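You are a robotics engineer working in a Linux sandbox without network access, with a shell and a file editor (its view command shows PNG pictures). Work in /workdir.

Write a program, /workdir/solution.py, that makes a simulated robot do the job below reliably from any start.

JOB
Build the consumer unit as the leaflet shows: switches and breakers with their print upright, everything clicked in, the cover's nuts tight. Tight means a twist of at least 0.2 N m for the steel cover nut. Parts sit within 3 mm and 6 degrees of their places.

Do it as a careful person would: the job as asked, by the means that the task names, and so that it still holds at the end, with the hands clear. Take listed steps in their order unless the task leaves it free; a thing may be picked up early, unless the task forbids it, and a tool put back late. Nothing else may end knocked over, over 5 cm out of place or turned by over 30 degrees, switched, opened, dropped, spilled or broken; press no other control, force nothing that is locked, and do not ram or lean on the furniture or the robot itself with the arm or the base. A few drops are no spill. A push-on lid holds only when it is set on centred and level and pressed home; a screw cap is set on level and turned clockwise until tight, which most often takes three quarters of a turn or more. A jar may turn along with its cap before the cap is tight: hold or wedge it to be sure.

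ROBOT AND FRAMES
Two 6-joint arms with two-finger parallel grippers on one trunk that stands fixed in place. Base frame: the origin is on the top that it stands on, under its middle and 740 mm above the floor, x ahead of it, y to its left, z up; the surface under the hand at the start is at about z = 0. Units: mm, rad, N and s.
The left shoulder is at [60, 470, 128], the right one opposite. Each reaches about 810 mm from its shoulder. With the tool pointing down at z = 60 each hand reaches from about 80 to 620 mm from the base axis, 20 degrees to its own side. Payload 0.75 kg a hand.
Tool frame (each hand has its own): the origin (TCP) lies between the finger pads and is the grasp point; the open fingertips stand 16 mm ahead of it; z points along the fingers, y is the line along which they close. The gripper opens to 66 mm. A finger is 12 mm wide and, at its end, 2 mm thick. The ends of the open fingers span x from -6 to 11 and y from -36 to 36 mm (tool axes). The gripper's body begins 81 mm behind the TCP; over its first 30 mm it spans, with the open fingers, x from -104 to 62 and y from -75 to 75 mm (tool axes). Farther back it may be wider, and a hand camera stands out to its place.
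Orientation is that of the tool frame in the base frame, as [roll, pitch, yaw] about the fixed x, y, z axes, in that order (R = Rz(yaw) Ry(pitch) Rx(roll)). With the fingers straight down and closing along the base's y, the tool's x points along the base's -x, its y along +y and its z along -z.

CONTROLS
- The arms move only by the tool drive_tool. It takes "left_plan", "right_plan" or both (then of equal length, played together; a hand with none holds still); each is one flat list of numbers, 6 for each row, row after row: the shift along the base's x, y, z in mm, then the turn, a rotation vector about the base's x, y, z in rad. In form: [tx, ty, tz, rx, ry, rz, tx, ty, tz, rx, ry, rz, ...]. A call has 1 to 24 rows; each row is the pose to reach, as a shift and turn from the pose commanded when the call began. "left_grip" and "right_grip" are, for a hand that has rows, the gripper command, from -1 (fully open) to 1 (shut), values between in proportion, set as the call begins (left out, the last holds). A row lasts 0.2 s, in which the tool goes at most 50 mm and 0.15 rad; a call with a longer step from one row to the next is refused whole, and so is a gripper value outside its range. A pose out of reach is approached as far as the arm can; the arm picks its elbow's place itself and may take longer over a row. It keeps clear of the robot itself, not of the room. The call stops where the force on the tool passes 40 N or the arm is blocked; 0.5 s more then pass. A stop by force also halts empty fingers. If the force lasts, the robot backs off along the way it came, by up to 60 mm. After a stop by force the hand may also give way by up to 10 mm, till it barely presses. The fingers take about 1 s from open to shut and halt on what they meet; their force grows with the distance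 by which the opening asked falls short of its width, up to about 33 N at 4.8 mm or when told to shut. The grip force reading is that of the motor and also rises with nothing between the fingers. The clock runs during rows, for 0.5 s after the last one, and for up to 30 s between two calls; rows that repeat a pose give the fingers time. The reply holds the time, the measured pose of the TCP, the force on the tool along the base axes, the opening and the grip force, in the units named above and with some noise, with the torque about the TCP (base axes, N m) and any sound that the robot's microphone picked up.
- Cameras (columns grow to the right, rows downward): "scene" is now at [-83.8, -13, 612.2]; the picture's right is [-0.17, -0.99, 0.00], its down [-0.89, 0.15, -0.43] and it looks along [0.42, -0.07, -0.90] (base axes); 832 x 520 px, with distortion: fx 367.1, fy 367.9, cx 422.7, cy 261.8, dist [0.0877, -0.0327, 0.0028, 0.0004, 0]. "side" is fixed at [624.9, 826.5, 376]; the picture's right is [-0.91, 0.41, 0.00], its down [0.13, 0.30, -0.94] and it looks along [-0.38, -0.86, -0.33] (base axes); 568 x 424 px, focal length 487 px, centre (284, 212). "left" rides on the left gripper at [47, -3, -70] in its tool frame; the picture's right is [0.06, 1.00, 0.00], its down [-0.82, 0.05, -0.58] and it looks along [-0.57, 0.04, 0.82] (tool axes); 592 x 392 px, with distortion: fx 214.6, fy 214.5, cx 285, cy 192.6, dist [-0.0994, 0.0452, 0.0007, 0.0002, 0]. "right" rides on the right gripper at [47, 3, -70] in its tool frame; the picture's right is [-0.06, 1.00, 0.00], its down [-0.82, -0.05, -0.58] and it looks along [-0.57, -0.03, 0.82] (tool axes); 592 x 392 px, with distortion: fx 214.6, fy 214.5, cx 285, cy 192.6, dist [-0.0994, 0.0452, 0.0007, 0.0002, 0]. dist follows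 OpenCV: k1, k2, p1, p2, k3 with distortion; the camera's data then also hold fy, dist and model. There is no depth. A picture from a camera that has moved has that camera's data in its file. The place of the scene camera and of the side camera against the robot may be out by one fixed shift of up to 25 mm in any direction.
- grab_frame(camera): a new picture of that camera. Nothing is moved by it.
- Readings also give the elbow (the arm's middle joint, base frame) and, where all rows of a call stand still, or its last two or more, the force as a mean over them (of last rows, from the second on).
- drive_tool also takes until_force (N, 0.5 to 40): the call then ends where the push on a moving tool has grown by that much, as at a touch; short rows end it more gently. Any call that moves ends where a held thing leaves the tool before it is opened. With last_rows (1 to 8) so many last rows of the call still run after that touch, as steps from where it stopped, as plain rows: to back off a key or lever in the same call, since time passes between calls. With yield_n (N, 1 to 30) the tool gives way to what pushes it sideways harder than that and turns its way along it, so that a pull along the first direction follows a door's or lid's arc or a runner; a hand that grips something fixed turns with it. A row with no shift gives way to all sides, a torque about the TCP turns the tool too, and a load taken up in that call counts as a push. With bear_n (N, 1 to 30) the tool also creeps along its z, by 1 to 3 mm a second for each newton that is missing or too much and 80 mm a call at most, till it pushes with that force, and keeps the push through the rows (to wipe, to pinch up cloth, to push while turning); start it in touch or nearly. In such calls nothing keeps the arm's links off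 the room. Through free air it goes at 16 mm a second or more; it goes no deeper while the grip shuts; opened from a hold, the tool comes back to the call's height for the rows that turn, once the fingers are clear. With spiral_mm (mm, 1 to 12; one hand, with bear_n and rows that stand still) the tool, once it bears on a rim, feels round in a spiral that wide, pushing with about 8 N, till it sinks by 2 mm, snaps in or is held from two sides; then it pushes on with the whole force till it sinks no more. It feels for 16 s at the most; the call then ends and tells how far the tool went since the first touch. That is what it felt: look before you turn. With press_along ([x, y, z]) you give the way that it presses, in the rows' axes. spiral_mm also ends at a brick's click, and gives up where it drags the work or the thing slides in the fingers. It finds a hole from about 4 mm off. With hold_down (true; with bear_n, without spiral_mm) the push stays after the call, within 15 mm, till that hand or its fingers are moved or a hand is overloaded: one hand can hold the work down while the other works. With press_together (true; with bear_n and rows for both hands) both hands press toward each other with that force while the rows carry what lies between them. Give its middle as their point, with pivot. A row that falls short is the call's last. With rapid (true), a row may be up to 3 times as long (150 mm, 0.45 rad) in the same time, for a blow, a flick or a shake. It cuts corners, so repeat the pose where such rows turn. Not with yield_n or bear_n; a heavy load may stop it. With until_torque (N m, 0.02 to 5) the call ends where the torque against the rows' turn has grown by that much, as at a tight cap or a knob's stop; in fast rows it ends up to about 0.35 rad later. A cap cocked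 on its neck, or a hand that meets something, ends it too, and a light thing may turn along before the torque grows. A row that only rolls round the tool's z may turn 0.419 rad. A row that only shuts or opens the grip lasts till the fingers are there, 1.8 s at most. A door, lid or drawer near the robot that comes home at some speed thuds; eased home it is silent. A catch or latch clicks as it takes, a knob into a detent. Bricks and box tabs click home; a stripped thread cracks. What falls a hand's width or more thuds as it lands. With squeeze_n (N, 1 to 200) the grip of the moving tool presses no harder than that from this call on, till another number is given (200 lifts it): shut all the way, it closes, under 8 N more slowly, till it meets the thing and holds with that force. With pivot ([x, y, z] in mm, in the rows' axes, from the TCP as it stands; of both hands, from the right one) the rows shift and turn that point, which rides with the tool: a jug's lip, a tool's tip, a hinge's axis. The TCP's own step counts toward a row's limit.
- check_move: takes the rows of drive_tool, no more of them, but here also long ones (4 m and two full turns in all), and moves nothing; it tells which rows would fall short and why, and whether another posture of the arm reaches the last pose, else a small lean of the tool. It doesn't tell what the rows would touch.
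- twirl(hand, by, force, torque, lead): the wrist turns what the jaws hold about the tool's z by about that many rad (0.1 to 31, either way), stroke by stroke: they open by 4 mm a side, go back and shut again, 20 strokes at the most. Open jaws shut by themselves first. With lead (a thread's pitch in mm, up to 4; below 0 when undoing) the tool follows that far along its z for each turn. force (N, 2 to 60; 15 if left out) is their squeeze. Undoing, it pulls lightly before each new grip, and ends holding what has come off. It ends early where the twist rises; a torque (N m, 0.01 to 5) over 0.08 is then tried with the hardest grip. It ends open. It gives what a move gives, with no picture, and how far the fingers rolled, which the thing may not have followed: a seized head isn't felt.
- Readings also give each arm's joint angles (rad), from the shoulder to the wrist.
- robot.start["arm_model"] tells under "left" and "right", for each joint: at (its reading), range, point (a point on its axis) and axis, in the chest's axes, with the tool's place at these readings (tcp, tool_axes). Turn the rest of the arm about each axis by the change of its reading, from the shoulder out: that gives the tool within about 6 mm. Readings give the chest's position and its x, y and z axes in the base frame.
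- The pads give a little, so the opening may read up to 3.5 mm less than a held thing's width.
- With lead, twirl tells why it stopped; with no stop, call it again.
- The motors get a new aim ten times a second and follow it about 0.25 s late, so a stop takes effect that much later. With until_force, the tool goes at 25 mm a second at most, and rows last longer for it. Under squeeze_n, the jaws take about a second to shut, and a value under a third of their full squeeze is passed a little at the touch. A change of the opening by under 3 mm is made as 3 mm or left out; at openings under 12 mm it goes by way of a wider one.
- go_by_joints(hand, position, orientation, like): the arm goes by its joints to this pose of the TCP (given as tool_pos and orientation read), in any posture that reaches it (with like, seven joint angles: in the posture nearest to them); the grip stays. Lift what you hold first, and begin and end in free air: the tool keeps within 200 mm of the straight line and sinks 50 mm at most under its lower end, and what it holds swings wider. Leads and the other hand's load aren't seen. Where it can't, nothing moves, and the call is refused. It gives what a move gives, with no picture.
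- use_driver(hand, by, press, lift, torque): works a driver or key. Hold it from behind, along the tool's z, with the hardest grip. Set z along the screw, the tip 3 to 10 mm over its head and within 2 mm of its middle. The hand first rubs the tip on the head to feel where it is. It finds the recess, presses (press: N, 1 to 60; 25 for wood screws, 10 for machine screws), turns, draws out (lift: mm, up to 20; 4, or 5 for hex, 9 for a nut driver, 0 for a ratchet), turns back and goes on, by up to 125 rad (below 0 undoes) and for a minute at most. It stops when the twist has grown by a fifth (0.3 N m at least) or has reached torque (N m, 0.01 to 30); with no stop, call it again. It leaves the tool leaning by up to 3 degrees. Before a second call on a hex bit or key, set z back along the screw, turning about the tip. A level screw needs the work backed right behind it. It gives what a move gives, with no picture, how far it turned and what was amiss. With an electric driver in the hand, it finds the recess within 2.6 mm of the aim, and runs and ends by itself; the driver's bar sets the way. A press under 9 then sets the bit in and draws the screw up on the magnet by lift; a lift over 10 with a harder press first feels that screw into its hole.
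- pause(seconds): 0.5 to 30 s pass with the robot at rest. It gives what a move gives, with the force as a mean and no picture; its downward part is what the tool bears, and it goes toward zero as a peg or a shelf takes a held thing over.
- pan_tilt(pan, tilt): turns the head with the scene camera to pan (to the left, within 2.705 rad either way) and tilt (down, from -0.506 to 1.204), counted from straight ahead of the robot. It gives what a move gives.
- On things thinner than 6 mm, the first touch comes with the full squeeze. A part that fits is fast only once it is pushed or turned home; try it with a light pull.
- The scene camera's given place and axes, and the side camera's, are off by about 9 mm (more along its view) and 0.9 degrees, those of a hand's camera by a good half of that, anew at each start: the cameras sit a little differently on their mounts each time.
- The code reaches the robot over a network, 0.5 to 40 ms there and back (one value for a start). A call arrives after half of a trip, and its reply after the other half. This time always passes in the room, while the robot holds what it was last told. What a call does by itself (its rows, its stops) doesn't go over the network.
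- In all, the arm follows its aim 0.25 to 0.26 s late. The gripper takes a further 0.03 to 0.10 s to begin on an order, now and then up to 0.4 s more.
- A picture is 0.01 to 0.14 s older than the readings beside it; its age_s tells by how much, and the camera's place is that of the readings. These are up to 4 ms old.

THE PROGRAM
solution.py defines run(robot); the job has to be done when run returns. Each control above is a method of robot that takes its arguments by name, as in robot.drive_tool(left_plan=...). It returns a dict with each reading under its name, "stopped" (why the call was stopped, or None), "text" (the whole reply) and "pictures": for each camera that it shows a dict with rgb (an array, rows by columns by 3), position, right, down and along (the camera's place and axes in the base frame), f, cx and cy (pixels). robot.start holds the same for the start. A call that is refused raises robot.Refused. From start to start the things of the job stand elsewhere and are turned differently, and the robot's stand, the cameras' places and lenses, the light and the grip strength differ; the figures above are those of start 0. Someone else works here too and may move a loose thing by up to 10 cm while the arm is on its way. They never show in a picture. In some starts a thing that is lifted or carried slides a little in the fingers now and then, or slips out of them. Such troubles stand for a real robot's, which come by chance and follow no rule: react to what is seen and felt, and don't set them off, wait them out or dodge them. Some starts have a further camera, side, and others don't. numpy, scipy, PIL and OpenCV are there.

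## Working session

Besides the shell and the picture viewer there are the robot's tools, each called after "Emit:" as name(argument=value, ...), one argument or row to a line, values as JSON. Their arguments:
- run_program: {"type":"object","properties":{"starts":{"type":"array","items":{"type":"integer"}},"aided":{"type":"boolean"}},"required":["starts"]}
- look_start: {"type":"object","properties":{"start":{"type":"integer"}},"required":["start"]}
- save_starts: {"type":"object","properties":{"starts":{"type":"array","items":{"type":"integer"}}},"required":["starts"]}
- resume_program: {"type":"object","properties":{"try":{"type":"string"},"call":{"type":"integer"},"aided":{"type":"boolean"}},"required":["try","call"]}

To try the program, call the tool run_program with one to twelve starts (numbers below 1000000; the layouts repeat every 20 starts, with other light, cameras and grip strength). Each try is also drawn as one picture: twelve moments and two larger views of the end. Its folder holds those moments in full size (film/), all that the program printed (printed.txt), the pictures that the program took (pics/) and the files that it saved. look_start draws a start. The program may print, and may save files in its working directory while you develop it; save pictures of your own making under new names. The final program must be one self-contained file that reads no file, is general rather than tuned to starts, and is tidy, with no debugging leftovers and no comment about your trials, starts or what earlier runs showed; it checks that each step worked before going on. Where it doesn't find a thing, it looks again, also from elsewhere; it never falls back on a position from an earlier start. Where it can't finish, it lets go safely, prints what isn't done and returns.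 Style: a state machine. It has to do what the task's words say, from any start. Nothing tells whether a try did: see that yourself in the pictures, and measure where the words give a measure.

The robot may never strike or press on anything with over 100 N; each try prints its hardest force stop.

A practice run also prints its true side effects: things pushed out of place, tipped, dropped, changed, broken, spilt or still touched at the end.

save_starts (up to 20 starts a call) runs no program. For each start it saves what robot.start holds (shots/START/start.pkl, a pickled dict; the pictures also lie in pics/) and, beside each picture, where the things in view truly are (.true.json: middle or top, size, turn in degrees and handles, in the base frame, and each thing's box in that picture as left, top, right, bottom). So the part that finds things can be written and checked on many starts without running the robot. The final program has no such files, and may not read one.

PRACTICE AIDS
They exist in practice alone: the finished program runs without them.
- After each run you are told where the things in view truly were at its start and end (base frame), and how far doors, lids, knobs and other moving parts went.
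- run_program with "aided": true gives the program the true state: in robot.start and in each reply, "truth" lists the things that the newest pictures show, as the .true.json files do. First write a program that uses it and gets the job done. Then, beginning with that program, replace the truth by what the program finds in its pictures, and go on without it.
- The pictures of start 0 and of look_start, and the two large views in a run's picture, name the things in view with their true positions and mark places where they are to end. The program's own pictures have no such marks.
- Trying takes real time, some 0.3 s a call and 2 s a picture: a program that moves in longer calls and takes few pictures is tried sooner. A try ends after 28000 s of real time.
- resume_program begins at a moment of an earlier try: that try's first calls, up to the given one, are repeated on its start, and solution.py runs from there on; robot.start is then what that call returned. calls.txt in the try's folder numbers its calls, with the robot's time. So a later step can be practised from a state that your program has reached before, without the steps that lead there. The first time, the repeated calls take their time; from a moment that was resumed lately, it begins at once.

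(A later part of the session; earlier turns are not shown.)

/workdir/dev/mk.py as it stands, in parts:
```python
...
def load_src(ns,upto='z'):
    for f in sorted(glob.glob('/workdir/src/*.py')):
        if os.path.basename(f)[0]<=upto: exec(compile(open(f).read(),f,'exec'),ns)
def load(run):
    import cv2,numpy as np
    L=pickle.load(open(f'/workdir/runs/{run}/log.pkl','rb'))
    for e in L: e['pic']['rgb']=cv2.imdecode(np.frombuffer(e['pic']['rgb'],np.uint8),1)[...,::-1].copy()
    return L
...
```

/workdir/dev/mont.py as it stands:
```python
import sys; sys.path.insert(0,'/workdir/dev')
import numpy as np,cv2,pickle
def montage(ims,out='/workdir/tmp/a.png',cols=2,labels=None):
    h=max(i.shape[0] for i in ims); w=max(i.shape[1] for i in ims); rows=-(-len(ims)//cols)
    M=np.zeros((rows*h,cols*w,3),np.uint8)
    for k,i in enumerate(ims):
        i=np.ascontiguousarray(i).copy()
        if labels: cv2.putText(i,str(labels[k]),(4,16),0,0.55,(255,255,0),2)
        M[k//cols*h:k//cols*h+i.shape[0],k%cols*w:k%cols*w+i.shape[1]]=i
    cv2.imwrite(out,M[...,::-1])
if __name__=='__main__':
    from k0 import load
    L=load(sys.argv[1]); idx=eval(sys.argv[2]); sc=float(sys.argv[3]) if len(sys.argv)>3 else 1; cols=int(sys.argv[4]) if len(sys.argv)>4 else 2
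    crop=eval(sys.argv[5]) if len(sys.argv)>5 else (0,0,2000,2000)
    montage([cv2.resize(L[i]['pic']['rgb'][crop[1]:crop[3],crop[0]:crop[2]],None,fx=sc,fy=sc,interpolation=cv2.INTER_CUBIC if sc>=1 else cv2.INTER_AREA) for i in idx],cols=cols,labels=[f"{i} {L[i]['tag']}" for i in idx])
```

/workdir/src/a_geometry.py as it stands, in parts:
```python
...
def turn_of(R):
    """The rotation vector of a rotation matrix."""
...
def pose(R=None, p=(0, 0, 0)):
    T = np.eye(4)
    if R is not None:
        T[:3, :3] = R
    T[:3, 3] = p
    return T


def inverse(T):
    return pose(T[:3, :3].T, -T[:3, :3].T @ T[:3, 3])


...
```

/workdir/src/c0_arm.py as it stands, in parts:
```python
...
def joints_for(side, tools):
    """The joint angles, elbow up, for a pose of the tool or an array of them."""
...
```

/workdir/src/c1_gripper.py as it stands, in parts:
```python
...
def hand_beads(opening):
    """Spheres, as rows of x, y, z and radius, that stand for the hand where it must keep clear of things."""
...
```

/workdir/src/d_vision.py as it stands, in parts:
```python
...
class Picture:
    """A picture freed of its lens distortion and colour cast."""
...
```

```bash
cd /workdir; cat src/g_room.py src/h_plan.py; cat dev/mk.py dev/watch.py tmp/det.py
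```

```text
# ---------------------------------------------------------------- keeping clear

# The camera's post and the arms' pedestals; the leaflet with its stand, in the leaflet's own frame.
FIXTURES = blocks_of([box((-120, 50), (-50, 50), (0, 130), 'robot'), box((-130, 25), (-25, 25), (0, 700), 'robot'),
                      *(box((60 - r, 60 + r), (s * 470 - r, s * 470 + r), (0, top), 'robot')
                        for s in SIDES for r, top in ((105, 15), (75, 180)))])
LEAFLET = blocks_of([box((-210, 210), (0, 300), (-60, 0), 'white')])
LEAFLET_ON_BENCH = pose(rot_x(radians(60)), (0, 122, 3))
AMPLE = 30.0


def beads_at(side, q, beads):
    """The forearm's beads and the given ones of the tool, in the base frame, for each row of joint angles."""
    posture = Posture(side, q)
    forearm = posture.elbow[:, None] + np.linspace(0, 1, 7)[:, None] * (posture.wrist - posture.elbow)[:, None]
    points = np.hstack([beads[:, :3] @ posture.tool[:, :3, :3].transpose(0, 2, 1) + posture.tool[:, None, :3, 3], forearm])
    return points, np.append(beads[:, 3], np.full(7, 45))


def carried(kind, held_at):
    """The beads of a part that a hand holds at a pose in its tool frame."""
    return np.pad(apply(held_at, kind.beads), ((0, 0), (0, 1)))


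class Room:
    """The ground, and obstacles that each have a pose and blocks; round ones are turned about their z."""

    def __init__(self, ground, obstacles):
        self.ground, self.obstacles = ground, obstacles

    @classmethod
    def of(cls, scene, without):
        return cls(scene.ground, [(np.eye(4), FIXTURES, False), (scene.bench.pose @ LEAFLET_ON_BENCH, LEAFLET, False)]
                   + [(thing.pose, thing.kind.blocks, thing.kind.round) for thing in scene.things
                      if thing is not without and thing.kind is not BENCH])

    def with_arm(self, posture, opening):
        return Room(self.ground, self.obstacles + [
            (posture.tool, hand_blocks(opening), False),
            (pose(posture.forearm, posture.elbow), blocks_of(FOREARM_SHAPE.solids), False)])

    def clearance(self, points, radii):
        """How far each row of beads is from everything, up to AMPLE."""
        flat, reach = points.reshape(-1, 3), np.tile(radii, len(points)) + AMPLE
        gaps = flat[:, 2] - self.ground(flat)
        for T, blocks, round_ in self.obstacles:
            low, high = blocks[:, 0].min(0), blocks[:, 1].max(0)
            top = T[2, 3] + np.maximum(T[2, :3] * low, T[2, :3] * high).sum()
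            which = np.flatnonzero(flat[:, 2] - reach < top)
            local = (flat[which] - T[:3, 3]) @ T[:3, :3]
            near = np.maximum(low - local, local - high).max(1) < reach[which]
            which, local = which[near], local[near]
            if round_:
                local = np.column_stack([norm(local[:, :2], axis=1), np.zeros(len(local)), local[:, 2]])
            beyond = np.maximum(blocks[:, 0] - local[:, None], local[:, None] - blocks[:, 1])
            distance = norm(np.maximum(beyond, 0), axis=2) + np.minimum(beyond.max(2), 0)
            gaps[which] = np.minimum(gaps[which], distance.min(1))
        return np.minimum((gaps.reshape(len(points), -1) - radii).min(1), AMPLE)


def sampled(side, corners, pitch):
    """Joint angles along straight lines between corners, about that many mm of the hand's way apart."""
    levers = norm(Posture(side, corners).tool[:, :3, 3] - SHOULDERS[side], axis=1).max(), 450, 450, 220, 220, 110
    path = [corners[:1]]
    for a, b in itertools.pairwise(corners):
        path.append(np.linspace(a, b, 2 + int(norm((b - a) * levers) / pitch))[1:])
    return np.vstack(path)


def route(room, side, start, goal, beads):
    """The corners of a way by the joints that keeps clear: straight if it can, else raised and drawn in."""
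    draw, raised = np.random.default_rng(2), np.array([0, -1, 0, 0, 0, 0])
    detours = [[]] + [vias for lift in (0.07, 0.15, 0.27, 0.42) for a, b in [(start + raised * lift, goal + raised * lift)]
                      for vias in ([a], [b], [a, b])]
    for _ in range(90):
        lift, fold = draw.uniform(0.05, 0.4, 2), draw.uniform(0, 0.8)
        middle = start + (goal - start) * draw.random(6) + raised * (lift.mean() + fold) + (0, 0, 1.3 * fold, 0, 0, 0)
        detours.append([start + raised * lift[0], np.clip(middle, LOWEST, HIGHEST), goal + raised * lift[1]])
    best, shortfall = None, 12
    for vias in detours:
        corners = np.array([start, *vias, goal])
        path = sampled(side, corners, 14)
        gaps, steps = room.clearance(*beads_at(side, path, beads)), 2.5 * np.arange(len(path))
        needed = np.minimum(AMPLE - 6, np.minimum(gaps[0] + steps, gaps[-1] + steps[::-1]) - 3)
        if leeway(path).min() > min(0, leeway(start), leeway(goal)) - 0.03 and gaps.min() > min(6, gaps[0], gaps[-1]) - 1 \
                and (needed - gaps).max() < shortfall:
            best, shortfall = corners, (needed - gaps).max()
            if shortfall <= 0:
                break
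    return best


class Exit:
    """The straight way of a hand from where it holds a part to where it is clear, with or without the part."""

    def __init__(self, room, side, kind, at, tool, opening, laden):
        line = np.repeat(tool[None], 18, 0)
        line[:, :3, 3] += np.arange(18)[:, None] * 8 * (UP if laden else -tool[:3, 2])
        path = joints_for(side, line)
        path = path[np.logical_and.accumulate((leeway(path) > 0) & (np.abs(path - path[0]).max(1) < 1.2))]
        self.path, self.tightest = None, -np.inf
        if len(path) > 1:
            hand = beads_at(side, path, hand_beads(round(opening)))
            gaps = room.clearance(*hand)
            rest = room.clearance(*beads_at(side, path, carried(kind, inverse(tool) @ at))) if laden \
                else Room(room.ground, [(at, kind.blocks, kind.round)]).clearance(*hand)
            end = np.minimum(np.minimum(gaps, rest), 18).argmax()
            if min(gaps[end], rest[end]) > 9:
                self.path, self.tightest = path[:end + 1], gaps[:end + 1].min()


class Station:
    """A hand with a grip on a part at a pose: how it gets there and away, and what that costs."""

    def __init__(self, room, side, kind, at, grip, least, lifts=True):
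        self.at, self.tool, self.cost = at, at @ grip.tool, np.inf
        for gap in (14, 8):
            self.opening = min(OPEN, grip.width + gap)
            self.empty = self.laden = Exit(room, side, kind, at, self.tool, self.opening, False)
            if self.empty.tightest > least + 0.4 * (gap - 8):
                break
        if lifts and self.empty.tightest > least:
            self.laden = Exit(room, side, kind, at, self.tool, grip.width, True)
        tightest = min(self.empty.tightest, self.laden.tightest)
        if tightest > least:
            self.cost = 0.3 * (gap == 8) + 1.2 * max(0.0, 1 - (tightest - least) / 5)


# ---------------------------------------------------------------- planning the grips

# Corners of the hand that come nearest to the ground, and where the hands meet to pass a part over.
HAND_CORNERS = np.vstack([corners for corners, _ in HAND_BODY])
MEETING_POINTS = np.array([(290, 0, 170), (230, 0, 200), (330, 0, 230)])
Move = collections.namedtuple('Move', 'action arm grip station taker', defaults=[None])


def strain(side, tools, ground):
    """What poses of the tool cost the arm, with no regard to things in the way; infinite if it can't take them."""
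    cost = np.full(tools.shape[:-2], np.inf)
    lowest = (tools[..., 2, :3] @ HAND_CORNERS.T).min(-1) + tools[..., 2, 3]
    likely = (tools[..., 2, 2] < 0.1) & (lowest > ground + 8)
    q = joints_for(side, tools[likely])
    tilt, room = np.arccos(np.clip(-tools[likely][:, 2, 2], -1, 1)), leeway(q)
    cost[likely] = np.where(room > 0, 1 + 0.5 * tilt ** 2 + 5 * np.maximum(0, 1.1 - q[:, 2]) ** 2
                            + 8 * np.maximum(0, 0.25 - room) ** 2, np.inf)
    return cost


def free_spots(scene, room, kind):
    """Flat and roomy spots, to the left, in the middle and to the right, where a part can be set down."""
    spots = np.mgrid[130:420:15, -360:361:15].reshape(2, -1).T
    around = turns(np.arange(12) * pi / 6, 2)[:, :2, 0] * (0.85 * kind.shape.radius + 6)
    spots = spots[np.ptp(scene.ground(spots[:, None] + around), axis=1) == 0]
    beads = np.pad(spots, ((0, 0), (0, 1)), constant_values=20)[:, None] + 0.0
    gaps = Room(lambda points: -np.inf, room.obstacles).clearance(beads, np.array([kind.shape.radius + 25]))
    spots, gaps = spots[gaps > -15], gaps[gaps > -15]
    return [spots[(norm(spots - aim, axis=1) - 2.5 * gaps).argmin()]
            for aim in ((210, 0), (250, 190), (250, -190)) if len(spots)]


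class Planner:
    """Finds the cheapest chain of picks, set-downs and hand-overs that brings a part to its seat.

    Its graph joins holds (an arm with a grip) to the poses at which they can take or leave the part,
    and these to places, which gather the poses that look the same. Edges are checked for collisions
    only once they lie on the cheapest path.
    """

    def __init__(self, scene, arms, thing, seat):
        self.arms, self.kind, self.room = arms, thing.kind, Room.of(scene, thing)
        kind, holder = thing.kind, next((arm for arm in arms if arm.held is thing), None)
        self.grips = list(kind.grips) + ([holder.actual_grip()] if holder else [])
        places = [scene.base.pose @ seat, self.levelled(thing)]
        places += [kind.resting(R, spot, scene.ground(spot)) for spot in free_spots(scene, self.room, kind)
                   for R in kind.stances[~kind.rare]]
        self.poses = (np.array(places)[:, None] @ kind.same).reshape(-1, 4, 4)
        self.place = np.repeat(np.arange(len(places)), len(kind.same))
        self.holds = list(itertools.product(arms, self.grips))

        cost = self.strains(self.poses, scene.ground(self.poses[:, :3, 3]))
        cost[:, self.place == 0] += np.array([grip.seating for _, grip in self.holds])[:, None]
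        usable = np.array([not holder or grip is not self.grips[-1] or arm is holder for arm, grip in self.holds])
        cost[~usable] = np.inf
        if holder:
            self.start = arms.index(holder) * len(self.grips) + len(self.grips) - 1
            cost[:, self.place == 1] = np.inf
        else:
            self.start = len(self.holds) + len(self.poses) + 1
        hold, at = np.nonzero(np.isfinite(cost))
        weight = cost[hold, at]
        for i in np.flatnonzero((self.place[at] == 1) | (hold == self.start)):
            arm, grip = self.holds[hold[i]]
            weight[i] += 0.1 * norm(joints_for(arm.side, self.poses[at[i]] @ grip.tool) - arm.q)
        edges = [(hold, len(self.holds) + at, weight), (len(self.holds) + np.arange(len(self.poses)),
                 len(self.holds) + len(self.poses) + self.place, np.full(len(self.poses), 0.01))]
        if kind in BARS:
            edges.append(self.hand_overs(usable))
        rows, columns, weights = map(np.concatenate, zip(*edges))
        self.graph = csr_matrix((weights, (rows, columns)), shape=(len(self.holds) + len(self.poses) + len(places),) * 2)
        self.checked = {}

    @staticmethod
    def levelled(thing):
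        """A thing's pose; a round one is turned about its axis till its y is level."""
        T = thing.pose
        return T @ pose(rot_z(math.atan2(T[2, 1], T[2, 0]))) if thing.kind.round else T

    def strains(self, poses, ground):
        tools = poses @ np.array([grip.tool for grip in self.grips])[:, None]
        return np.vstack([strain(arm.side, tools, ground) for arm in self.arms])

    def hand_overs(self, usable):
        """The edges between holds of the two arms that can meet in the air, each at an own part of the bar."""
        self.meetings = np.array([pose(R, MEETING_POINTS[i % 3]) @ same for i, R in enumerate(
            Rotation.random(450, np.random.default_rng(3)).as_matrix()) for same in self.kind.same[:1]])
        self.meeting_cost = self.strains(self.meetings, 70)
        self.meeting_cost[~usable] = np.inf
        left, right = np.split(self.meeting_cost, 2)
        along = np.array([apply(grip.tool, TIP)[0] for grip in self.grips])
        cost = np.where(np.abs(along[:, None] - along) > 20, (left[:, None] + right).min(2), np.inf)
        a, b = np.nonzero(np.isfinite(cost))
        return a, b + len(self.grips), cost[a, b] + 0.5

    def check(self, a, b):
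        """The stations that an edge stands for, and what they add to its cost."""
        arm, grip = self.holds[a]
        if b >= len(self.holds):
            at = b - len(self.holds)
            station = Station(self.room, arm.side, self.kind, self.poses[at], grip, 1.0 if self.place[at] else -1.0)
            return {a: station}, station.cost
        for i in np.argsort(self.meeting_cost[a] + self.meeting_cost[b])[:3]:
            stations = {}
            for own, other in ((a, b), (b, a)):
                (arm, grip), (partner, its_grip) = self.holds[own], self.holds[other]
                posture = Posture(partner.side, joints_for(partner.side, self.meetings[i] @ its_grip.tool))
                stations[own] = Station(self.room.with_arm(posture, its_grip.width), arm.side, self.kind,
                                        self.meetings[i], grip, 4.0, lifts=False)
            if np.isfinite(cost := stations[a].cost + stations[b].cost):
                return stations, cost
        return None, np.inf

    def chain(self):
        """The nodes of the cheapest path that is free of collisions, or None."""
        goal = len(self.holds) + len(self.poses)
        for _ in range(400):
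            cost, before = dijkstra(self.graph, directed=False, indices=goal, return_predecessors=True)
            if cost[self.start] > 100:
                return None
            nodes = [self.start]
            while nodes[-1] != goal:
                nodes.append(before[nodes[-1]])
            self.cost = cost[self.start]
            fresh = [edge for edge in map(tuple, map(sorted, itertools.pairwise(nodes)))
                     if edge[0] < len(self.holds) and edge not in self.checked]
            if not fresh:
                return nodes
            for edge in fresh:
                self.checked[edge], extra = self.check(*edge)
                self.graph[edge] += min(extra, 1000)
                if np.isinf(extra):
                    break
            else:
                if len(self.checked) > 40:
                    return nodes
        return None

    def next_move(self):
        nodes = self.chain()
        if nodes is None:
            return None
        if self.start >= len(self.holds):
            hold, action = nodes[2], 'pick'
            return Move(action, *self.holds[hold], self.checked[hold, nodes[1]][hold])
        stations = self.checked[tuple(sorted(nodes[:2]))]
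        if nodes[1] < len(self.holds):
            return Move('hand over', *self.holds[self.start], stations[self.start],
                        Move('pick', *self.holds[nodes[1]], stations[nodes[1]]))
        action = 'set down' if self.place[nodes[1] - len(self.holds)] else 'seat'
        return Move(action, *self.holds[self.start], stations[self.start])
"""loads the src parts as one namespace"""
import glob,sys,pickle,os,re
sys.path.insert(0,'/workdir/dev')
def source(upto='z'):
    return ''.join(open(f).read() for f in sorted(glob.glob('/workdir/src/*.py')) if os.path.basename(f)[0]<=upto)
def load_src(ns,upto='z'):
    for f in sorted(glob.glob('/workdir/src/*.py')):
        if os.path.basename(f)[0]<=upto: exec(compile(open(f).read(),f,'exec'),ns)
def load(run):
    import cv2,numpy as np
    L=pickle.load(open(f'/workdir/runs/{run}/log.pkl','rb'))
    for e in L: e['pic']['rgb']=cv2.imdecode(np.frombuffer(e['pic']['rgb'],np.uint8),1)[...,::-1].copy()
    return L
def overlay(pic,fits,sc=2,crop=None,pad=25):
    import cv2,numpy as np
    im=cv2.resize(np.clip(pic.rgb,0,255).astype(np.uint8),None,fx=sc,fy=sc,interpolation=cv2.INTER_CUBIC); allp=[]
    for f in fits:
        o=f.outline
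        if not len(o): continue
        px=pic.project(o.points@f.pose[:3,:3].T+f.pose[:3,3]); allp.append(px)
        hits=getattr(f,'hits',np.zeros(len(px)))
        if len(hits)!=len(px): hits=np.zeros(len(px))
        for p,hh,w in zip(px,hits,o.weight):
            c=((0,255,0) if w>.5 else (0,220,255)) if hh>.5 else (255,0,255)
            cv2.circle(im,tuple(np.round(((p+.5)*sc-.5)*8).astype(int)),7,c,-1,cv2.LINE_AA,3)
    if crop=='auto' and allp:
        a=np.vstack(allp); lo=np.maximum(a.min(0)-pad,0); hi=a.max(0)+pad; crop=(*lo,*hi)
    if crop is not None and crop!='auto': im=im[int(crop[1]*sc):int(crop[3]*sc),int(crop[0]*sc):int(crop[2]*sc)]
    return im
"""wall-clock watchdog for dev runs"""
import os,sys,threading,time,faulthandler
def watchdog(seconds):
    def bark():
        t=time.time()
        ev=threading.Event(); ev.wait(seconds)
        with open('watchdog.txt','w') as f:
            f.write('watchdog\n'); f.flush(); faulthandler.dump_traceback(f)
        os._exit(3)
    threading.Thread(target=bark,daemon=True).start()
import sys,os,pickle,time; sys.path.insert(0,'/workdir/dev')
import mk; t=time.time(); mk.load_src(globals(),'f'); print('load %.1f'%(time.time()-t))
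exec(open('/workdir/dev/pf.py').read())
TR=pickle.load(open('tmp/truth.pkl','rb'))
KEY={'base':BASE,'cover':COVER,'grommet':GROMMET,'busbar':BUSBAR,'earth':EARTH_BAR,'neutral':NEUTRAL_BAR,'main':MAIN_SWITCH,'trip':TRIP_SWITCH,'yellow b':YELLOW,'blue b':BLUE,'green b':GREEN,'blanking':BLANK}
def inventory(shot,solids,n,verbose=True):
    scene=Scene(); pic=Picture(shot); cam=Camera(scene.belief,'scene',pic.given,spread(16,1))
    v=View(scene,cam,shot,solids); cam.balance(v.picture.colours(v.over_table())); v=View(scene,cam,shot,solids); log=[]; fits=[]
    s=v.find_bench()
    if s is None: print(n,'NO BENCH'); return v,[]
    scene.bench=v.adopt(s); s.fit.pic=v.picture; fits.append(s.fit)
    for kinds in ([BASE],[COVER],[MAIN_SWITCH,TRIP_SWITCH,YELLOW,BLUE,GREEN,BLANK],[BUSBAR],[EARTH_BAR],[NEUTRAL_BAR],[GROMMET,NUT]):
        t=time.time()
        for s in v.find(kinds,np.array([385.,0]),700):
            th=v.adopt(s); th.s=s; th.tried=v.tried; fits.append(s.fit); s.fit.pic=v.picture
            if s.kind is BASE: scene.base=th
            if all(scene.missing(k)<=0 for k in kinds): break
        log.append(time.time()-t)
    desc=lambda s:'%s%s %d/%d m%.2f c%.2f'%(s.kind.name[:4],'^' if s.pose[2,2]>.8 else 'v' if s.pose[2,2]<-.8 else '-',s.score,s.merit,s.fit.match,s.surface.match)
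    if verbose:
        for p,ss in v.failed[:int(os.environ.get('V',0))]: print('   failed',p.round(),*[desc(s)+';' for s in sorted(ss,key=lambda s:-s.merit)[:2]])
    print(n,'gains',cam.gains.round(2),'times',np.round(log,1))
    tr=[dict(t,kind=[k for a,k in KEY.items() if a in t['name']][0]) for t in TR[n]]
    if scene.base:
        b=[t for t in tr if t['kind'] is BASE][0]; W=pose(rot_z(radians(b['yaw'])),(*b['centre'][:2],9))@inverse(scene.base.pose)
    else: W=np.eye(4)
    used=[]; ok=[]
    for th in scene.things[1:]:
        m=apply(W,th.middle); t=min(tr,key=lambda t:norm(m-t['centre'])); d=norm(m-t['centre']); tilt=np.degrees(np.arccos(np.clip(th.pose[2,2],-1,1)))
        good=t['kind'] is th.kind and d<8 and abs(tilt-t['tilt'])<15 and (th.kind not in MODULES[:5] or tilt>20 or abs(wrapped(heading((W@th.pose)[:3,0])-radians(t['yaw'])))<.3)
        if good: used.append(t); ok.append('%.2f'%th.s.fit.match)
        elif th.kind is NUT and d>20: ok.append('N%.2f'%th.s.fit.match)
        else: print('   BAD',th.kind.name,m.round(),'tilt %.0f'%tilt,'|',t['name'],'%.0f'%d,t['tilt'],'|',*[desc(s)+';' for s in sorted(th.tried,key=lambda s:-s.merit)[:3]])
    print('   ok',*ok,'MISSED',[t['name'] for t in tr if not any(t is u for u in used)])
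    return v,fits
if __name__=='__main__':
    P=[];F=[]
    for run in sys.argv[1:]:
        L=mk.load(run); e=L[0]; solids=[apply(tool_of(e,h),c) for h in SHOULDERS for c,_ in HAND_BODY+finger_solids(66)]+[box((-50,170),(s*360,s*580),(0,160),0)[0] for s in SIDES]
        v,f=inventory(e['pic'],[(solids,6)],int(run.split('start')[1])%20); P.append(v.picture); F+=f[1:]
    tiles(F,P[:4],(800,420),2)
```

View /workdir/start0/pics/000_scene.png

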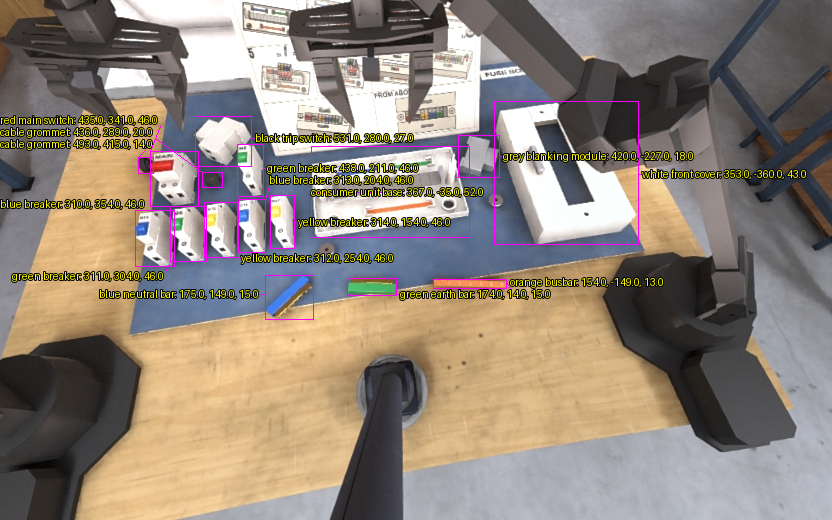

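```bash
cd /workdir; cat dev/k0.py dev/k1.py dev/pf.py; head -30 tmp/truth.txt
```

```text
"""first exploration helpers"""
import numpy as np, pickle, cv2, math
from scipy.spatial.transform import Rotation as Rot
SIDE={'left':1,'right':-1}
def Rx(a): c,s=math.cos(a),math.sin(a); return np.array([[1,0,0],[0,c,-s],[0,s,c]])
def Ry(a): c,s=math.cos(a),math.sin(a); return np.array([[c,0,s],[0,1,0],[-s,0,c]])
def Rz(a): c,s=math.cos(a),math.sin(a); return np.array([[c,-s,0],[s,c,0],[0,0,1]])
def pose(R=None,p=(0,0,0)):
    T=np.eye(4)
    if R is not None: T[:3,:3]=R
    T[:3,3]=p; return T
def inv(T): return pose(T[:3,:3].T,-T[:3,:3].T@T[:3,3])
def rotvec(R): return Rot.from_matrix(R).as_rotvec()
def rotm(v): return Rot.from_rotvec(v).as_matrix()
TOOL0=np.array([[0,0,1],[0,1,0],[-1,0,0.]])
def fk(hand,q):
    s=SIDE[hand]; q=np.asarray(q,float)
    if len(q)==7: q=np.delete(q,2)
    R=Rz(-s*q[0])@Ry(q[1]); p=np.array([60,s*470,128.])+R@[60,0,300]
    R=R@Ry(q[2]-math.pi/2); p=p+R@[300,0,0]
    R=R@Rx(-s*q[3])@Ry(q[4])@Rx(-s*q[5]); p=p+R@[199.7,0,0]
    return pose(R@TOOL0,p)
def ik(hand,T):
    s=SIDE[hand]; w=T[:3,3]-199.7*T[:3,2]-[60,s*470,128.]
    az=math.atan2(w[1],w[0]); r=math.hypot(w[0],w[1]); d=math.hypot(r,w[2]); a=math.hypot(60,300); b=300
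    if d>a+b-1: return None
    al=math.acos((a*a+d*d-b*b)/(2*a*d)); be=math.acos((a*a+b*b-d*d)/(2*a*b))
    el=math.atan2(w[2],r)+al
    q1=math.atan2(300,60)-el; pit=-el+math.pi-be; q2=pit-q1+math.pi/2
    M=(Rz(az)@Ry(pit)).T@T[:3,:3]@TOOL0.T
    q4=math.acos(np.clip(M[0,0],-1,1)); q3=math.atan2(M[1,0],-M[2,0]); q5=math.atan2(M[0,1],M[0,2])
    return np.array([-s*az,q1,q2,-s*q3,q4,-s*q5])
def tool_R(yaw=0,lean=0,side=0):
    "yaw: heading that camera looks toward; lean>0: fingers point toward heading"
    return Rz(yaw)@Ry(-lean)@Rx(side)@np.diag([-1,1,-1.])
class Rig:
    def __init__(s,robot):
        s.r=robot; s.last=robot.start; s.cmd={h:s.meas(h) for h in SIDE}; s.log=[]; s.truth=robot.start.get('truth')
    def meas(s,h): return pose(Rot.from_euler('xyz',s.last[h+'_orientation']).as_matrix(),s.last[h+'_tool_pos'])
    def show(s,h,tag=''):
        M=s.meas(h); C=s.cmd[h]
        print(tag,'t',s.last['t'],h,'pos',M[:3,3].round(1),'err',(M[:3,3]-C[:3,3]).round(1),np.degrees(rotvec(M[:3,:3]@C[:3,:3].T)).round(1),'F',s.last[h+'_force'],'w',s.last[h+'_gripper_width'],s.last[h+'_grasp_force'],'stop',s.last['stopped'],[l for l in s.last['text'].split('\n') if 'sound' in l or 'hear' in l])
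    def move(s,h,T,grip=None,speed=40,turn=0.14,hold=0,**kw):
        while True:
            C=s.cmd[h]; d=T[:3,3]-C[:3,3]; v=rotvec(T[:3,:3]@C[:3,:3].T)
            n=max(1,math.ceil(np.linalg.norm(d)/speed),math.ceil(np.linalg.norm(v)/turn)); m=min(n,24-hold)
            rows=[np.r_[d,v]*(i+1)/n for i in range(m)]
            if m==n: rows+=[rows[-1]]*hold
            a={h+'_plan':[float(x) for r in rows for x in r]}
            if grip is not None: a[h+'_grip']=float(grip)
            s.last=s.r.drive_tool(**a,**kw)
            s.cmd[h]=pose(rotm(rows[-1][3:])@C[:3,:3],C[:3,3]+rows[-1][:3])
            if s.last['stopped']: s.cmd[h]=s.meas(h); return s.last
            if m==n: return s.last
    def jump(s,h,T):
        q=ik(h,T)
        s.last=s.r.go_by_joints(hand=h,position=[float(x) for x in T[:3,3]],orientation=[float(x) for x in Rot.from_matrix(T[:3,:3]).as_euler('xyz')],like=[float(x) for x in np.insert(q,2,0)])
        s.cmd[h]=T.copy()
    def snap(s,cam,tag=''):
        r=s.r.grab_frame(camera=cam); p=dict(r['pictures'][cam])
        e=dict(p); e['rgb']=cv2.imencode('.png',p['rgb'][...,::-1])[1].tobytes()
        s.log.append(dict(cam=cam,tag=tag,pic=e,read={k:v for k,v in s.last.items() if k not in('pictures','text','arm_model')},cmd={h:s.cmd[h].copy() for h in SIDE},truth=r.get('truth'),text=r['text']))
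        return p
    def save(s): pickle.dump(s.log,open('log.pkl','wb'))
    def thing(s,name):
        return [t for t in s.truth if name in t['name']]
def load(run):
    L=pickle.load(open(f'/workdir/runs/{run}/log.pkl','rb'))
    for e in L: e['pic']['rgb']=cv2.imdecode(np.frombuffer(e['pic']['rgb'],np.uint8),1)[...,::-1].copy()
    return L

r=math.radians
class Rig2(Rig):
    def __init__(s,robot):
        super().__init__(robot); s.known={}
    def upd(s):
        if s.last.get('truth'): s.truth=s.last['truth']
    def near(s,name,p):
        c=[t for t in (s.last.get('truth') or s.truth) if name in t['name']]
        if not c: return None
        return min(c,key=lambda t:np.linalg.norm(np.array(t['centre'])[:2]-np.array(p)[:2]))
    def rep(s,h,tag,name=None):
        M=s.meas(h); C=s.cmd[h]; t=s.near(name,M[:3,3]) if name else None; b=s.near('base',M[:3,3])
        snd=[l for l in s.last['text'].split('\n') if 'sound' in l or 'hear' in l or 'click' in l]
        print(tag,'t%.0f'%s.last['t'],'pos',M[:3,3].round(1),'err',(M[:3,3]-C[:3,3]).round(1),'F',s.last[h+'_force'],'w',s.last[h+'_gripper_width'],s.last[h+'_grasp_force'],s.last['stopped'] or '',snd or '',
              (t['centre'],t['yaw'],t['tilt']) if t else '',(b['centre'][:2],b['yaw']) if b else '')
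    def settle(s,h,T,n=2,grip=None):
        s.move(h,T,grip=grip)
        for i in range(n):
            M=s.meas(h); C=s.cmd[h]; d=T[:3,3]-M[:3,3]; v=rotvec(T[:3,:3]@M[:3,:3].T)
            s.move(h,pose(rotm(v)@C[:3,:3],C[:3,3]+d))
    def by(s,h,d,**kw):
        T=s.cmd[h].copy(); T[:3,3]+=d; return s.move(h,T,**kw)
    def grip(s,h,g,**kw):
        return s.move(h,s.cmd[h],grip=g,hold=3,**kw)
    def servo(s,h,name,want,yaw=None,n=4,period=360):
        for i in range(n):
            t=s.near(name,s.meas(h)[:3,3]); d=np.array(want)-t['centre']; C=s.cmd[h]
            a=0 if yaw is None else r((yaw-t['yaw']+period/2)%period-period/2)
            if np.abs(d).max()<0.9 and abs(a)<r(1.1): break
            s.move(h,pose(Rz(a)@C[:3,:3],C[:3,3]+d)); s.rep(h,' servo',name)
def basepose(g):
    b=g.near('base',(0,0)); return pose(Rz(r(b['yaw'])),[*b['centre'][:2],9]),b['yaw']
def at(B,p): return B[:3,:3]@np.array(p,float)+B[:3,3]
"""parametric joint edge fit (exec'd in the src namespace)"""
from mont import montage
def tool_of(e,h): return pose(Rotation.from_euler('xyz',e['read'][h+'_orientation']).as_matrix(),e['read'][h+'_tool_pos'])
def indexed(solids,pitch):
    S=Shape(solids,pitch); rows=[]; o=0
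    for c,_ in solids:
        for (a,b),_,_ in facets(c)[1]:
            ia=o+int(np.argmin(norm(c-a,axis=1))); ib=o+int(np.argmin(norm(c-b,axis=1))); n=max(1,round(norm(b-a)/pitch))
            rows+=[(ia,ib,(i+.5)/n) for i in range(n)]
        o+=len(c)
    rows=np.array(rows); A,B,t=rows[:,0].astype(int),rows[:,1].astype(int),rows[:,2:]
    k=S.distance(S.corners[A]*(1-t)+S.corners[B]*t)>-0.05
    if k.sum()!=len(S.edge):
        from scipy.spatial import cKDTree
        k=cKDTree(S.corners[A]*(1-t)+S.corners[B]*t).query(S.edge)[1]
    S.A,S.B,S.t=A[k],B[k],t[k]; return S
class Res: pass
def pfit(models,p,free,obs,G,Gcov,reaches,psig=2.0,pitch=1.2,most=700,G0=None,quiet=False,only=None,inner=1.0):
    """models: name->solids(p); obs: (picture, group, [(model name, offset pose)], others); G: group->pose in camera"""
    p=dict(p); p0=dict(p); keys=list(G); G0=G0 or dict(G); n=len(free); N=n+6*len(keys)
    for reach in reaches:
        S={m:indexed(f(p),pitch) for m,f in models.items()}; D={}
        for m,f in models.items():
            D[m]=np.stack([(np.vstack([c for c,_ in f({**p,k:p[k]+.01})])-S[m].corners)/.01 for k in free],-1) if n else np.zeros((len(S[m].corners),3,0))
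        items=[]
        for pic,g,placed,others in obs:
            for i,(m,off) in enumerate(placed):
                oth=[(S[a],G[g]@b) for j,(a,b) in enumerate(placed) if j!=i]+list(others)
                o=Outline(pic,S[m],G[g]@off,oth,2.0,most)
                if len(o)<5: continue
                o.weight=np.where(o.weight<1,o.weight*inner,1.)*(only(o.points) if only else 1)+1e-9
                s=S[m]; w=o.which; dP=D[m][s.A[w]]*(1-s.t[w])[...,None]+D[m][s.B[w]]*s.t[w][...,None]
                items.append((pic,g,o,apply(off,o.points),np.einsum('ij,njk->nik',off[:3,:3],dP),*o.candidates(pic,reach)))
        dp=np.zeros(n)
        for width in np.geomspace(reach*.6,max(.7,reach/5),5):
            H=np.zeros((N,N)); b=np.zeros(N); out=[]
            for pic,g,o,P0,dP,places,scores in items:
                T=G[g]; P=P0+dP@dp; arm=P@T[:3,:3].T; X=arm+T[:3,3]; flat=X[:,:2]/X[:,2:]
                bs=np.column_stack([o.normal,-(o.normal*flat).sum(1)])*(pic.f/X[:,2:])
                off=((flat*pic.f+pic.centre-o.pixels)*o.normal).sum(1); miss=places-off[:,None]
                bel=scores*np.exp(-.5*(miss/width)**2); w=bel/(bel.sum(1,keepdims=True)+.08)*o.weight[:,None]
                J=np.hstack([np.einsum('ni,nik->nk',bs@T[:3,:3],dP),bs,np.cross(arm,bs)]); k=n+6*keys.index(g); ix=np.r_[0:n,k:k+6]
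                H[np.ix_(ix,ix)]+=J.T@(J*w.sum(1)[:,None]); b[ix]+=J.T@(w*miss).sum(1)
                f=Res(); f.outline=Res(); f.pose=T; f.pic=pic; f.hits=np.minimum(1,(scores*np.exp(-.5*miss**2)).max(1)/.35); f.outline=type('O',(),dict(points=P,weight=o.weight,__len__=lambda s:len(s.points)))(); f.g=g
                f.rms=((w*miss**2).sum(),w.sum()); out.append(f)
            H[:n,:n]+=np.eye(n)/psig**2; b[:n]+=np.array([p0[k]-p[k] for k in free]).reshape(-1)/psig**2-dp/psig**2
            for i,g in enumerate(keys):
                k=slice(n+6*i,n+6*i+6); I=np.linalg.inv(Gcov[g] if isinstance(Gcov,dict) else Gcov); H[k,k]+=I; b[k]+=I@difference(G0[g],G[g])
            x=np.linalg.solve(H,b); dp+=x[:n]
            for i,g in enumerate(keys): G[g]=nudged(G[g],x[n+6*i:n+6*i+6])
        for k,d in zip(free,dp): p[k]+=d
        if not quiet: print('reach',reach,'match %.2f'%(sum(f.hits@f.outline.weight for f in out)/sum(f.outline.weight.sum() for f in out)),'rms %.2f'%math.sqrt(sum(f.rms[0] for f in out)/sum(f.rms[1] for f in out)))
    sd=np.sqrt(np.diag(np.linalg.inv(H)))[:n]
    if not quiet: print(', '.join(f'{k}={p[k]:.2f}({s:.2f})' for k,s in zip(free,sd)))
    return p,G,out
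def show(out,pics,sc=1.5,cols=2,crop=None,gamma=None):
    ims=[]
    for pic in pics:
        if gamma:
            import copy; q=copy.copy(pic); q.rgb=(np.clip(pic.rgb,0,255)/255)**gamma*255
        else: q=pic
        ims.append(mk.overlay(q,[f for f in out if f.pic is pic],sc,crop))
    montage(ims,cols=cols,labels=[getattr(p,'tag','') for p in pics])
def cov(mm,deg): return np.diag([mm**2]*3+[radians(deg)**2]*3)
_mounts={}
def mount_of(run,h,L):
    if (run,h) not in _mounts:
        fits=[]
        for e in [e for e in L if e['cam']==h and e['read'][h+'_grasp_force']<5][:5]:
            pic=Picture(e['pic']); fits.append(find_fingers(pic,e['read'][h+'_gripper_width'],inverse(pic.given)@tool_of(e,h)))
        fits.sort(key=lambda f:-f.match); _mounts[run,h]=fits[0].pose
        print(run,h,[(round(f.match,2),inverse(f.pose)[:3,3].round(1).tolist()) for f in fits[:3]])
    return _mounts[run,h]
def hand_pic(run,L,i,gains=(1,1,1)):
    e=L[i]; h=e['cam']; pic=Picture(e['pic'],gains); pic.tag=f'{run[:3]}_{run[9:]} {i}'; pic.e=e
    if h in('left','right'):
        M=mount_of(run,h,L); pic.blank_out(pic.covered([apply(M,c) for c,_ in finger_solids(e['read'][h+'_gripper_width'])],3)); pic.cam=tool_of(e,h)@inverse(M); pic.mount=M
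    else: pic.cam=pic.given
    return pic
def tiles(out,pics,size=(520,380),cols=3,gamma=None,pad=14,name='a'):
    ims=[]
    for pic in pics:
        fs=[f for f in out if f.pic is pic and len(f.outline)]
        if not fs: continue
        a=np.vstack([pic.project(apply(f.pose,f.outline.points)) for f in fs]); lo=np.maximum(a.min(0)-pad,0); hi=np.minimum(a.max(0)+pad,(pic.width,pic.height))
        sc=min(size[0]/(hi-lo)[0],size[1]/(hi-lo)[1],6)
        import copy; q=copy.copy(pic)
        if gamma: q.rgb=(np.clip(pic.rgb,0,255)/255)**gamma*255
        ims.append(cv2.copyMakeBorder(mk.overlay(q,fs,sc,(*lo,*hi))[:size[1],:size[0]],0,0,0,0,0))
    montage(ims,cols=cols,labels=[getattr(p,'tag','') for p in pics],out=f'/workdir/tmp/{name}.png')
--- start 0
   black trip switch [531.0, 280.0, 27.0] [35.0, 82.0, 74.0] 68.0 90 [9.0, 44.0] 
   blue breaker [310.0, 354.0, 46.0] [17.0, 82.0, 74.0] -89.0 0 [9.0, 83.0] 
   blue breaker [313.0, 204.0, 46.0] [17.0, 82.0, 74.0] -89.0 0 [9.0, 83.0] 
   blue neutral bar [175.0, 149.0, 15.0] [80.0, 12.0, 25.0] -49.0 90 [9.0, 21.0] 
   cable grommet [436.0, 289.0, 20.0] [28.0, 28.0, 21.0] 113.0 0 [9.0, 30.0] 
   cable grommet [493.0, 415.0, 14.0] [28.0, 28.0, 21.0] -176.0 90 [-3.0, 30.0] 
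   consumer unit base [367.0, -35.0, 52.0] [280.0, 160.0, 85.0] -89.0 0 [9.0, 94.0] 
   green breaker [311.0, 304.0, 46.0] [17.0, 82.0, 74.0] -89.0 0 [9.0, 83.0] 
   green breaker [438.0, 211.0, 46.0] [17.0, 82.0, 74.0] -89.0 0 [9.0, 83.0] 
   green earth bar [174.0, 14.0, 15.0] [80.0, 12.0, 25.0] 79.0 90 [9.0, 21.0] 
   grey blanking module [420.0, -227.0, 18.0] [17.0, 82.0, 66.0] -128.0 90 [9.0, 26.0] 
   orange busbar [154.0, -149.0, 13.0] [124.0, 12.0, 14.0] -99.0 20 [0.0, 25.0] 
   red main switch [435.0, 341.0, 46.0] [35.0, 82.0, 74.0] -89.0 0 [9.0, 83.0] 
   white front cover [353.0, -360.0, 43.0] [280.0, 160.0, 68.0] 1.0 0 [9.0, 77.0] 
   yellow breaker [312.0, 254.0, 46.0] [17.0, 82.0, 74.0] -89.0 0 [9.0, 83.0] 
   yellow breaker [314.0, 154.0, 46.0] [17.0, 82.0, 74.0] -89.0 0 [9.0, 83.0] 
--- start 1
   black trip switch [288.0, 385.0, 25.0] [35.0, 82.0, 74.0] 89.0 89 [0.0, 50.0] 
   blue breaker [362.0, 181.0, 46.0] [17.0, 82.0, 74.0] -91.0 0 [9.0, 83.0] 
   blue breaker [365.0, 331.0, 46.0] [17.0, 82.0, 74.0] -91.0 0 [9.0, 83.0] 
   blue neutral bar [196.0, 66.0, 13.0] [80.0, 12.0, 25.0] 156.0 86 [0.0, 27.0] 
   cable grommet [242.0, 238.0, 20.0] [28.0, 28.0, 21.0] -144.0 0 [9.0, 30.0] 
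   cable grommet [578.0, 180.0, 20.0] [28.0, 28.0, 21.0] -42.0 0 [9.0, 30.0] 
   consumer unit base [409.0, -60.0, 52.0] [280.0, 160.0, 85.0] -91.0 0 [9.0, 94.0] 
   green breaker [364.0, 281.0, 46.0] [17.0, 82.0, 74.0] -91.0 0 [9.0, 83.0] 
   green breaker [487.0, 184.0, 46.0] [17.0, 82.0, 74.0] -91.0 0 [9.0, 83.0] 
   green earth bar [202.0, -194.0, 15.0] [80.0, 12.0, 25.0] -107.0 90 [9.0, 21.0] 
   grey blanking module [406.0, -245.0, 42.0] [17.0, 82.0, 66.0] -91.0 0 [9.0, 75.0] 
   orange busbar [255.0, -33.0, 16.0] [124.0, 12.0, 14.0] -35.0 0 [9.0, 23.0] 
```

```bash
cd /workdir; export OMP_NUM_THREADS=1 OPENBLAS_NUM_THREADS=1; timeout 100 python3 - <<'E'
import sys,time,pickle; sys.path.insert(0,'dev')
import mk; t=time.time(); mk.load_src(globals()); print(time.time()-t)
for k in (GROMMET,NUT,BUSBAR,EARTH_BAR,MAIN_SWITCH,YELLOW,BLANK,COVER): print(k.name,len(k.grips),len(k.same),len(k.beads),len(k.blocks),len(k.stances),(~k.rare).sum())
print(len(hand_beads(30)))
s=pickle.load(open('shots/3/start.pkl','rb'))
print({k:v for k,v in s.items() if k not in('pictures','text','arm_model','truth')})
print({k:v for k,v in s['pictures']['left'].items() if k!='rgb'})
L=mk.load('009_start5'); print(L[3]['text']); print({k:v for k,v in L[3]['pic'].items() if k!='rgb'})
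for e in L[1:8]:
    h=e['cam']; T=pose(Rotation.from_euler('xyz',e['read'][h+'_orientation']).as_matrix(),e['read'][h+'_tool_pos']); M=inverse(T)@Picture(e['pic']).given
    print(M[:3,3].round(2),turn_of(M[:3,:3]).round(4),(joints_for(h,T)*1000).round(1),e['read'][h+'_joint angles'])
E
```

```text
2.373683214187622
grommet 26 24 140 3 62 31
nut 14 48 80 2 16 1
busbar 70 2 95 1 60 15
earth bar 70 2 130 2 60 45
main switch 66 1 237 5 150 90
yellow breaker 66 1 141 5 150 30
blanking module 66 2 124 4 90 45
cover 14 2 202 10 15 15
152
{'stopped': None, 't': 0.0, 'left_tool_pos': [354.1, 331.0, 300.7], 'left_orientation': [3.133, -0.019, 3.14], 'left_force': [-0.5, 0.3, 0.1], 'left_ft_torque': [0.02, -0.07, 0.01], 'left_gripper_width': 66.1, 'left_grasp_force': 0.0, 'left_joint angles': [0.442, -0.073, 0.0, 1.414, 0.0, 1.824, 0.44], 'left_elbow': [94.0, 454.2, 432.1], 'right_tool_pos': [394.7, -470.6, 202.1], 'right_orientation': [-3.14, -0.019, 3.135], 'right_force': [-0.3, 0.8, 0.4], 'right_ft_torque': [-0.01, 0.01, -0.02], 'right_gripper_width': 66.1, 'right_grasp_force': 0.0, 'right_joint angles': [-0.002, -0.065, 0.0, 1.733, -0.002, 1.492, 0.005], 'right_elbow': [99.9, -470.2, 431.1], 'chest position': [0.2, -0.1, 128.0], 'chest axes': [[1.0, 0.0, 0.0], [0.0, 1.0, 0.0], [0.0, 0.0, 1.0]], 'head pan, tilt': [-0.129, 0.901]}
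{'position': array([308.7, 327.3, 371.6]), 'right': array([-0.0579,  0.9983,  0.0093]), 'down': array([0.8266, 0.0428, 0.5612]), 'along': array([ 0.5598,  0.0402, -0.8276]), 'f': 214.6, 'cx': 285.0, 'cy': 192.6, 'fy': 214.5, 'dist': array([-0.0994,  0.0452,  0.0007,  0.0002,  0.    ]), 'model': 'radial', 'age_s': 0.024}
taken
{'position': array([313.3, 112.3, 251.4]), 'right': array([ 0.8395, -0.494 ,  0.226 ]), 'down': array([-0.5149, -0.591 ,  0.621 ]), 'along': array([-0.1732, -0.6378, -0.7505]), 'f': 214.6, 'cx': 285.0, 'cy': 192.6, 'fy': 214.5, 'dist': array([-0.0994,  0.0452,  0.0007,  0.0002,  0.    ]), 'model': 'radial', 'age_s': 0.113}
[ 46.09  -2.33 -70.45] [-0.4909 -0.4629  1.4579] [-409.9  450.2 1377.6 -690.5 1416.2  311.5] [0.41, 0.452, 0.0, 1.375, 0.689, 1.417, -0.311]
[ 46.01  -2.4  -70.09] [-0.492  -0.4621  1.4573] [-942.4  636.   752.2  -77.8 1535.6 -660.4] [0.942, 0.639, 0.0, 0.747, 0.079, 1.539, 0.66]
[ 48.31  -2.24 -69.87] [-0.4902 -0.461   1.459 ] [-1065.1   239.5  1412.9    49.1  1253.2  1097.3] [1.065, 0.241, 0.0, 1.41, -0.051, 1.255, -1.098]
[ 46.13  -3.28 -70.11] [-0.4901 -0.4625  1.4562] [-1014.2   450.   1403.5  -592.9   743.3  -924.3] [1.014, 0.45, 0.0, 1.401, 0.593, 0.744, 0.923]
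[ 46.64  -1.41 -69.88] [-0.4904 -0.4597  1.4583] [-1240.1   182.6  1592.7   189.3  1353.1  -521.2] [1.239, 0.185, 0.0, 1.59, -0.188, 1.356, 0.52]
[ 47.31  -1.45 -69.72] [-0.4906 -0.4619  1.4574] [-1081.9   527.1  1007.4   155.   1619.9   533. ] [1.082, 0.529, 0.0, 1.004, -0.155, 1.621, -0.534]
[ 46.59  -2.06 -70.58] [-0.4898 -0.4629  1.4585] [-669.8  217.5 1602.2 -548.1 1661.2  467.8] [0.67, 0.22, 0.0, 1.599, 0.548, 1.663, -0.468]
```

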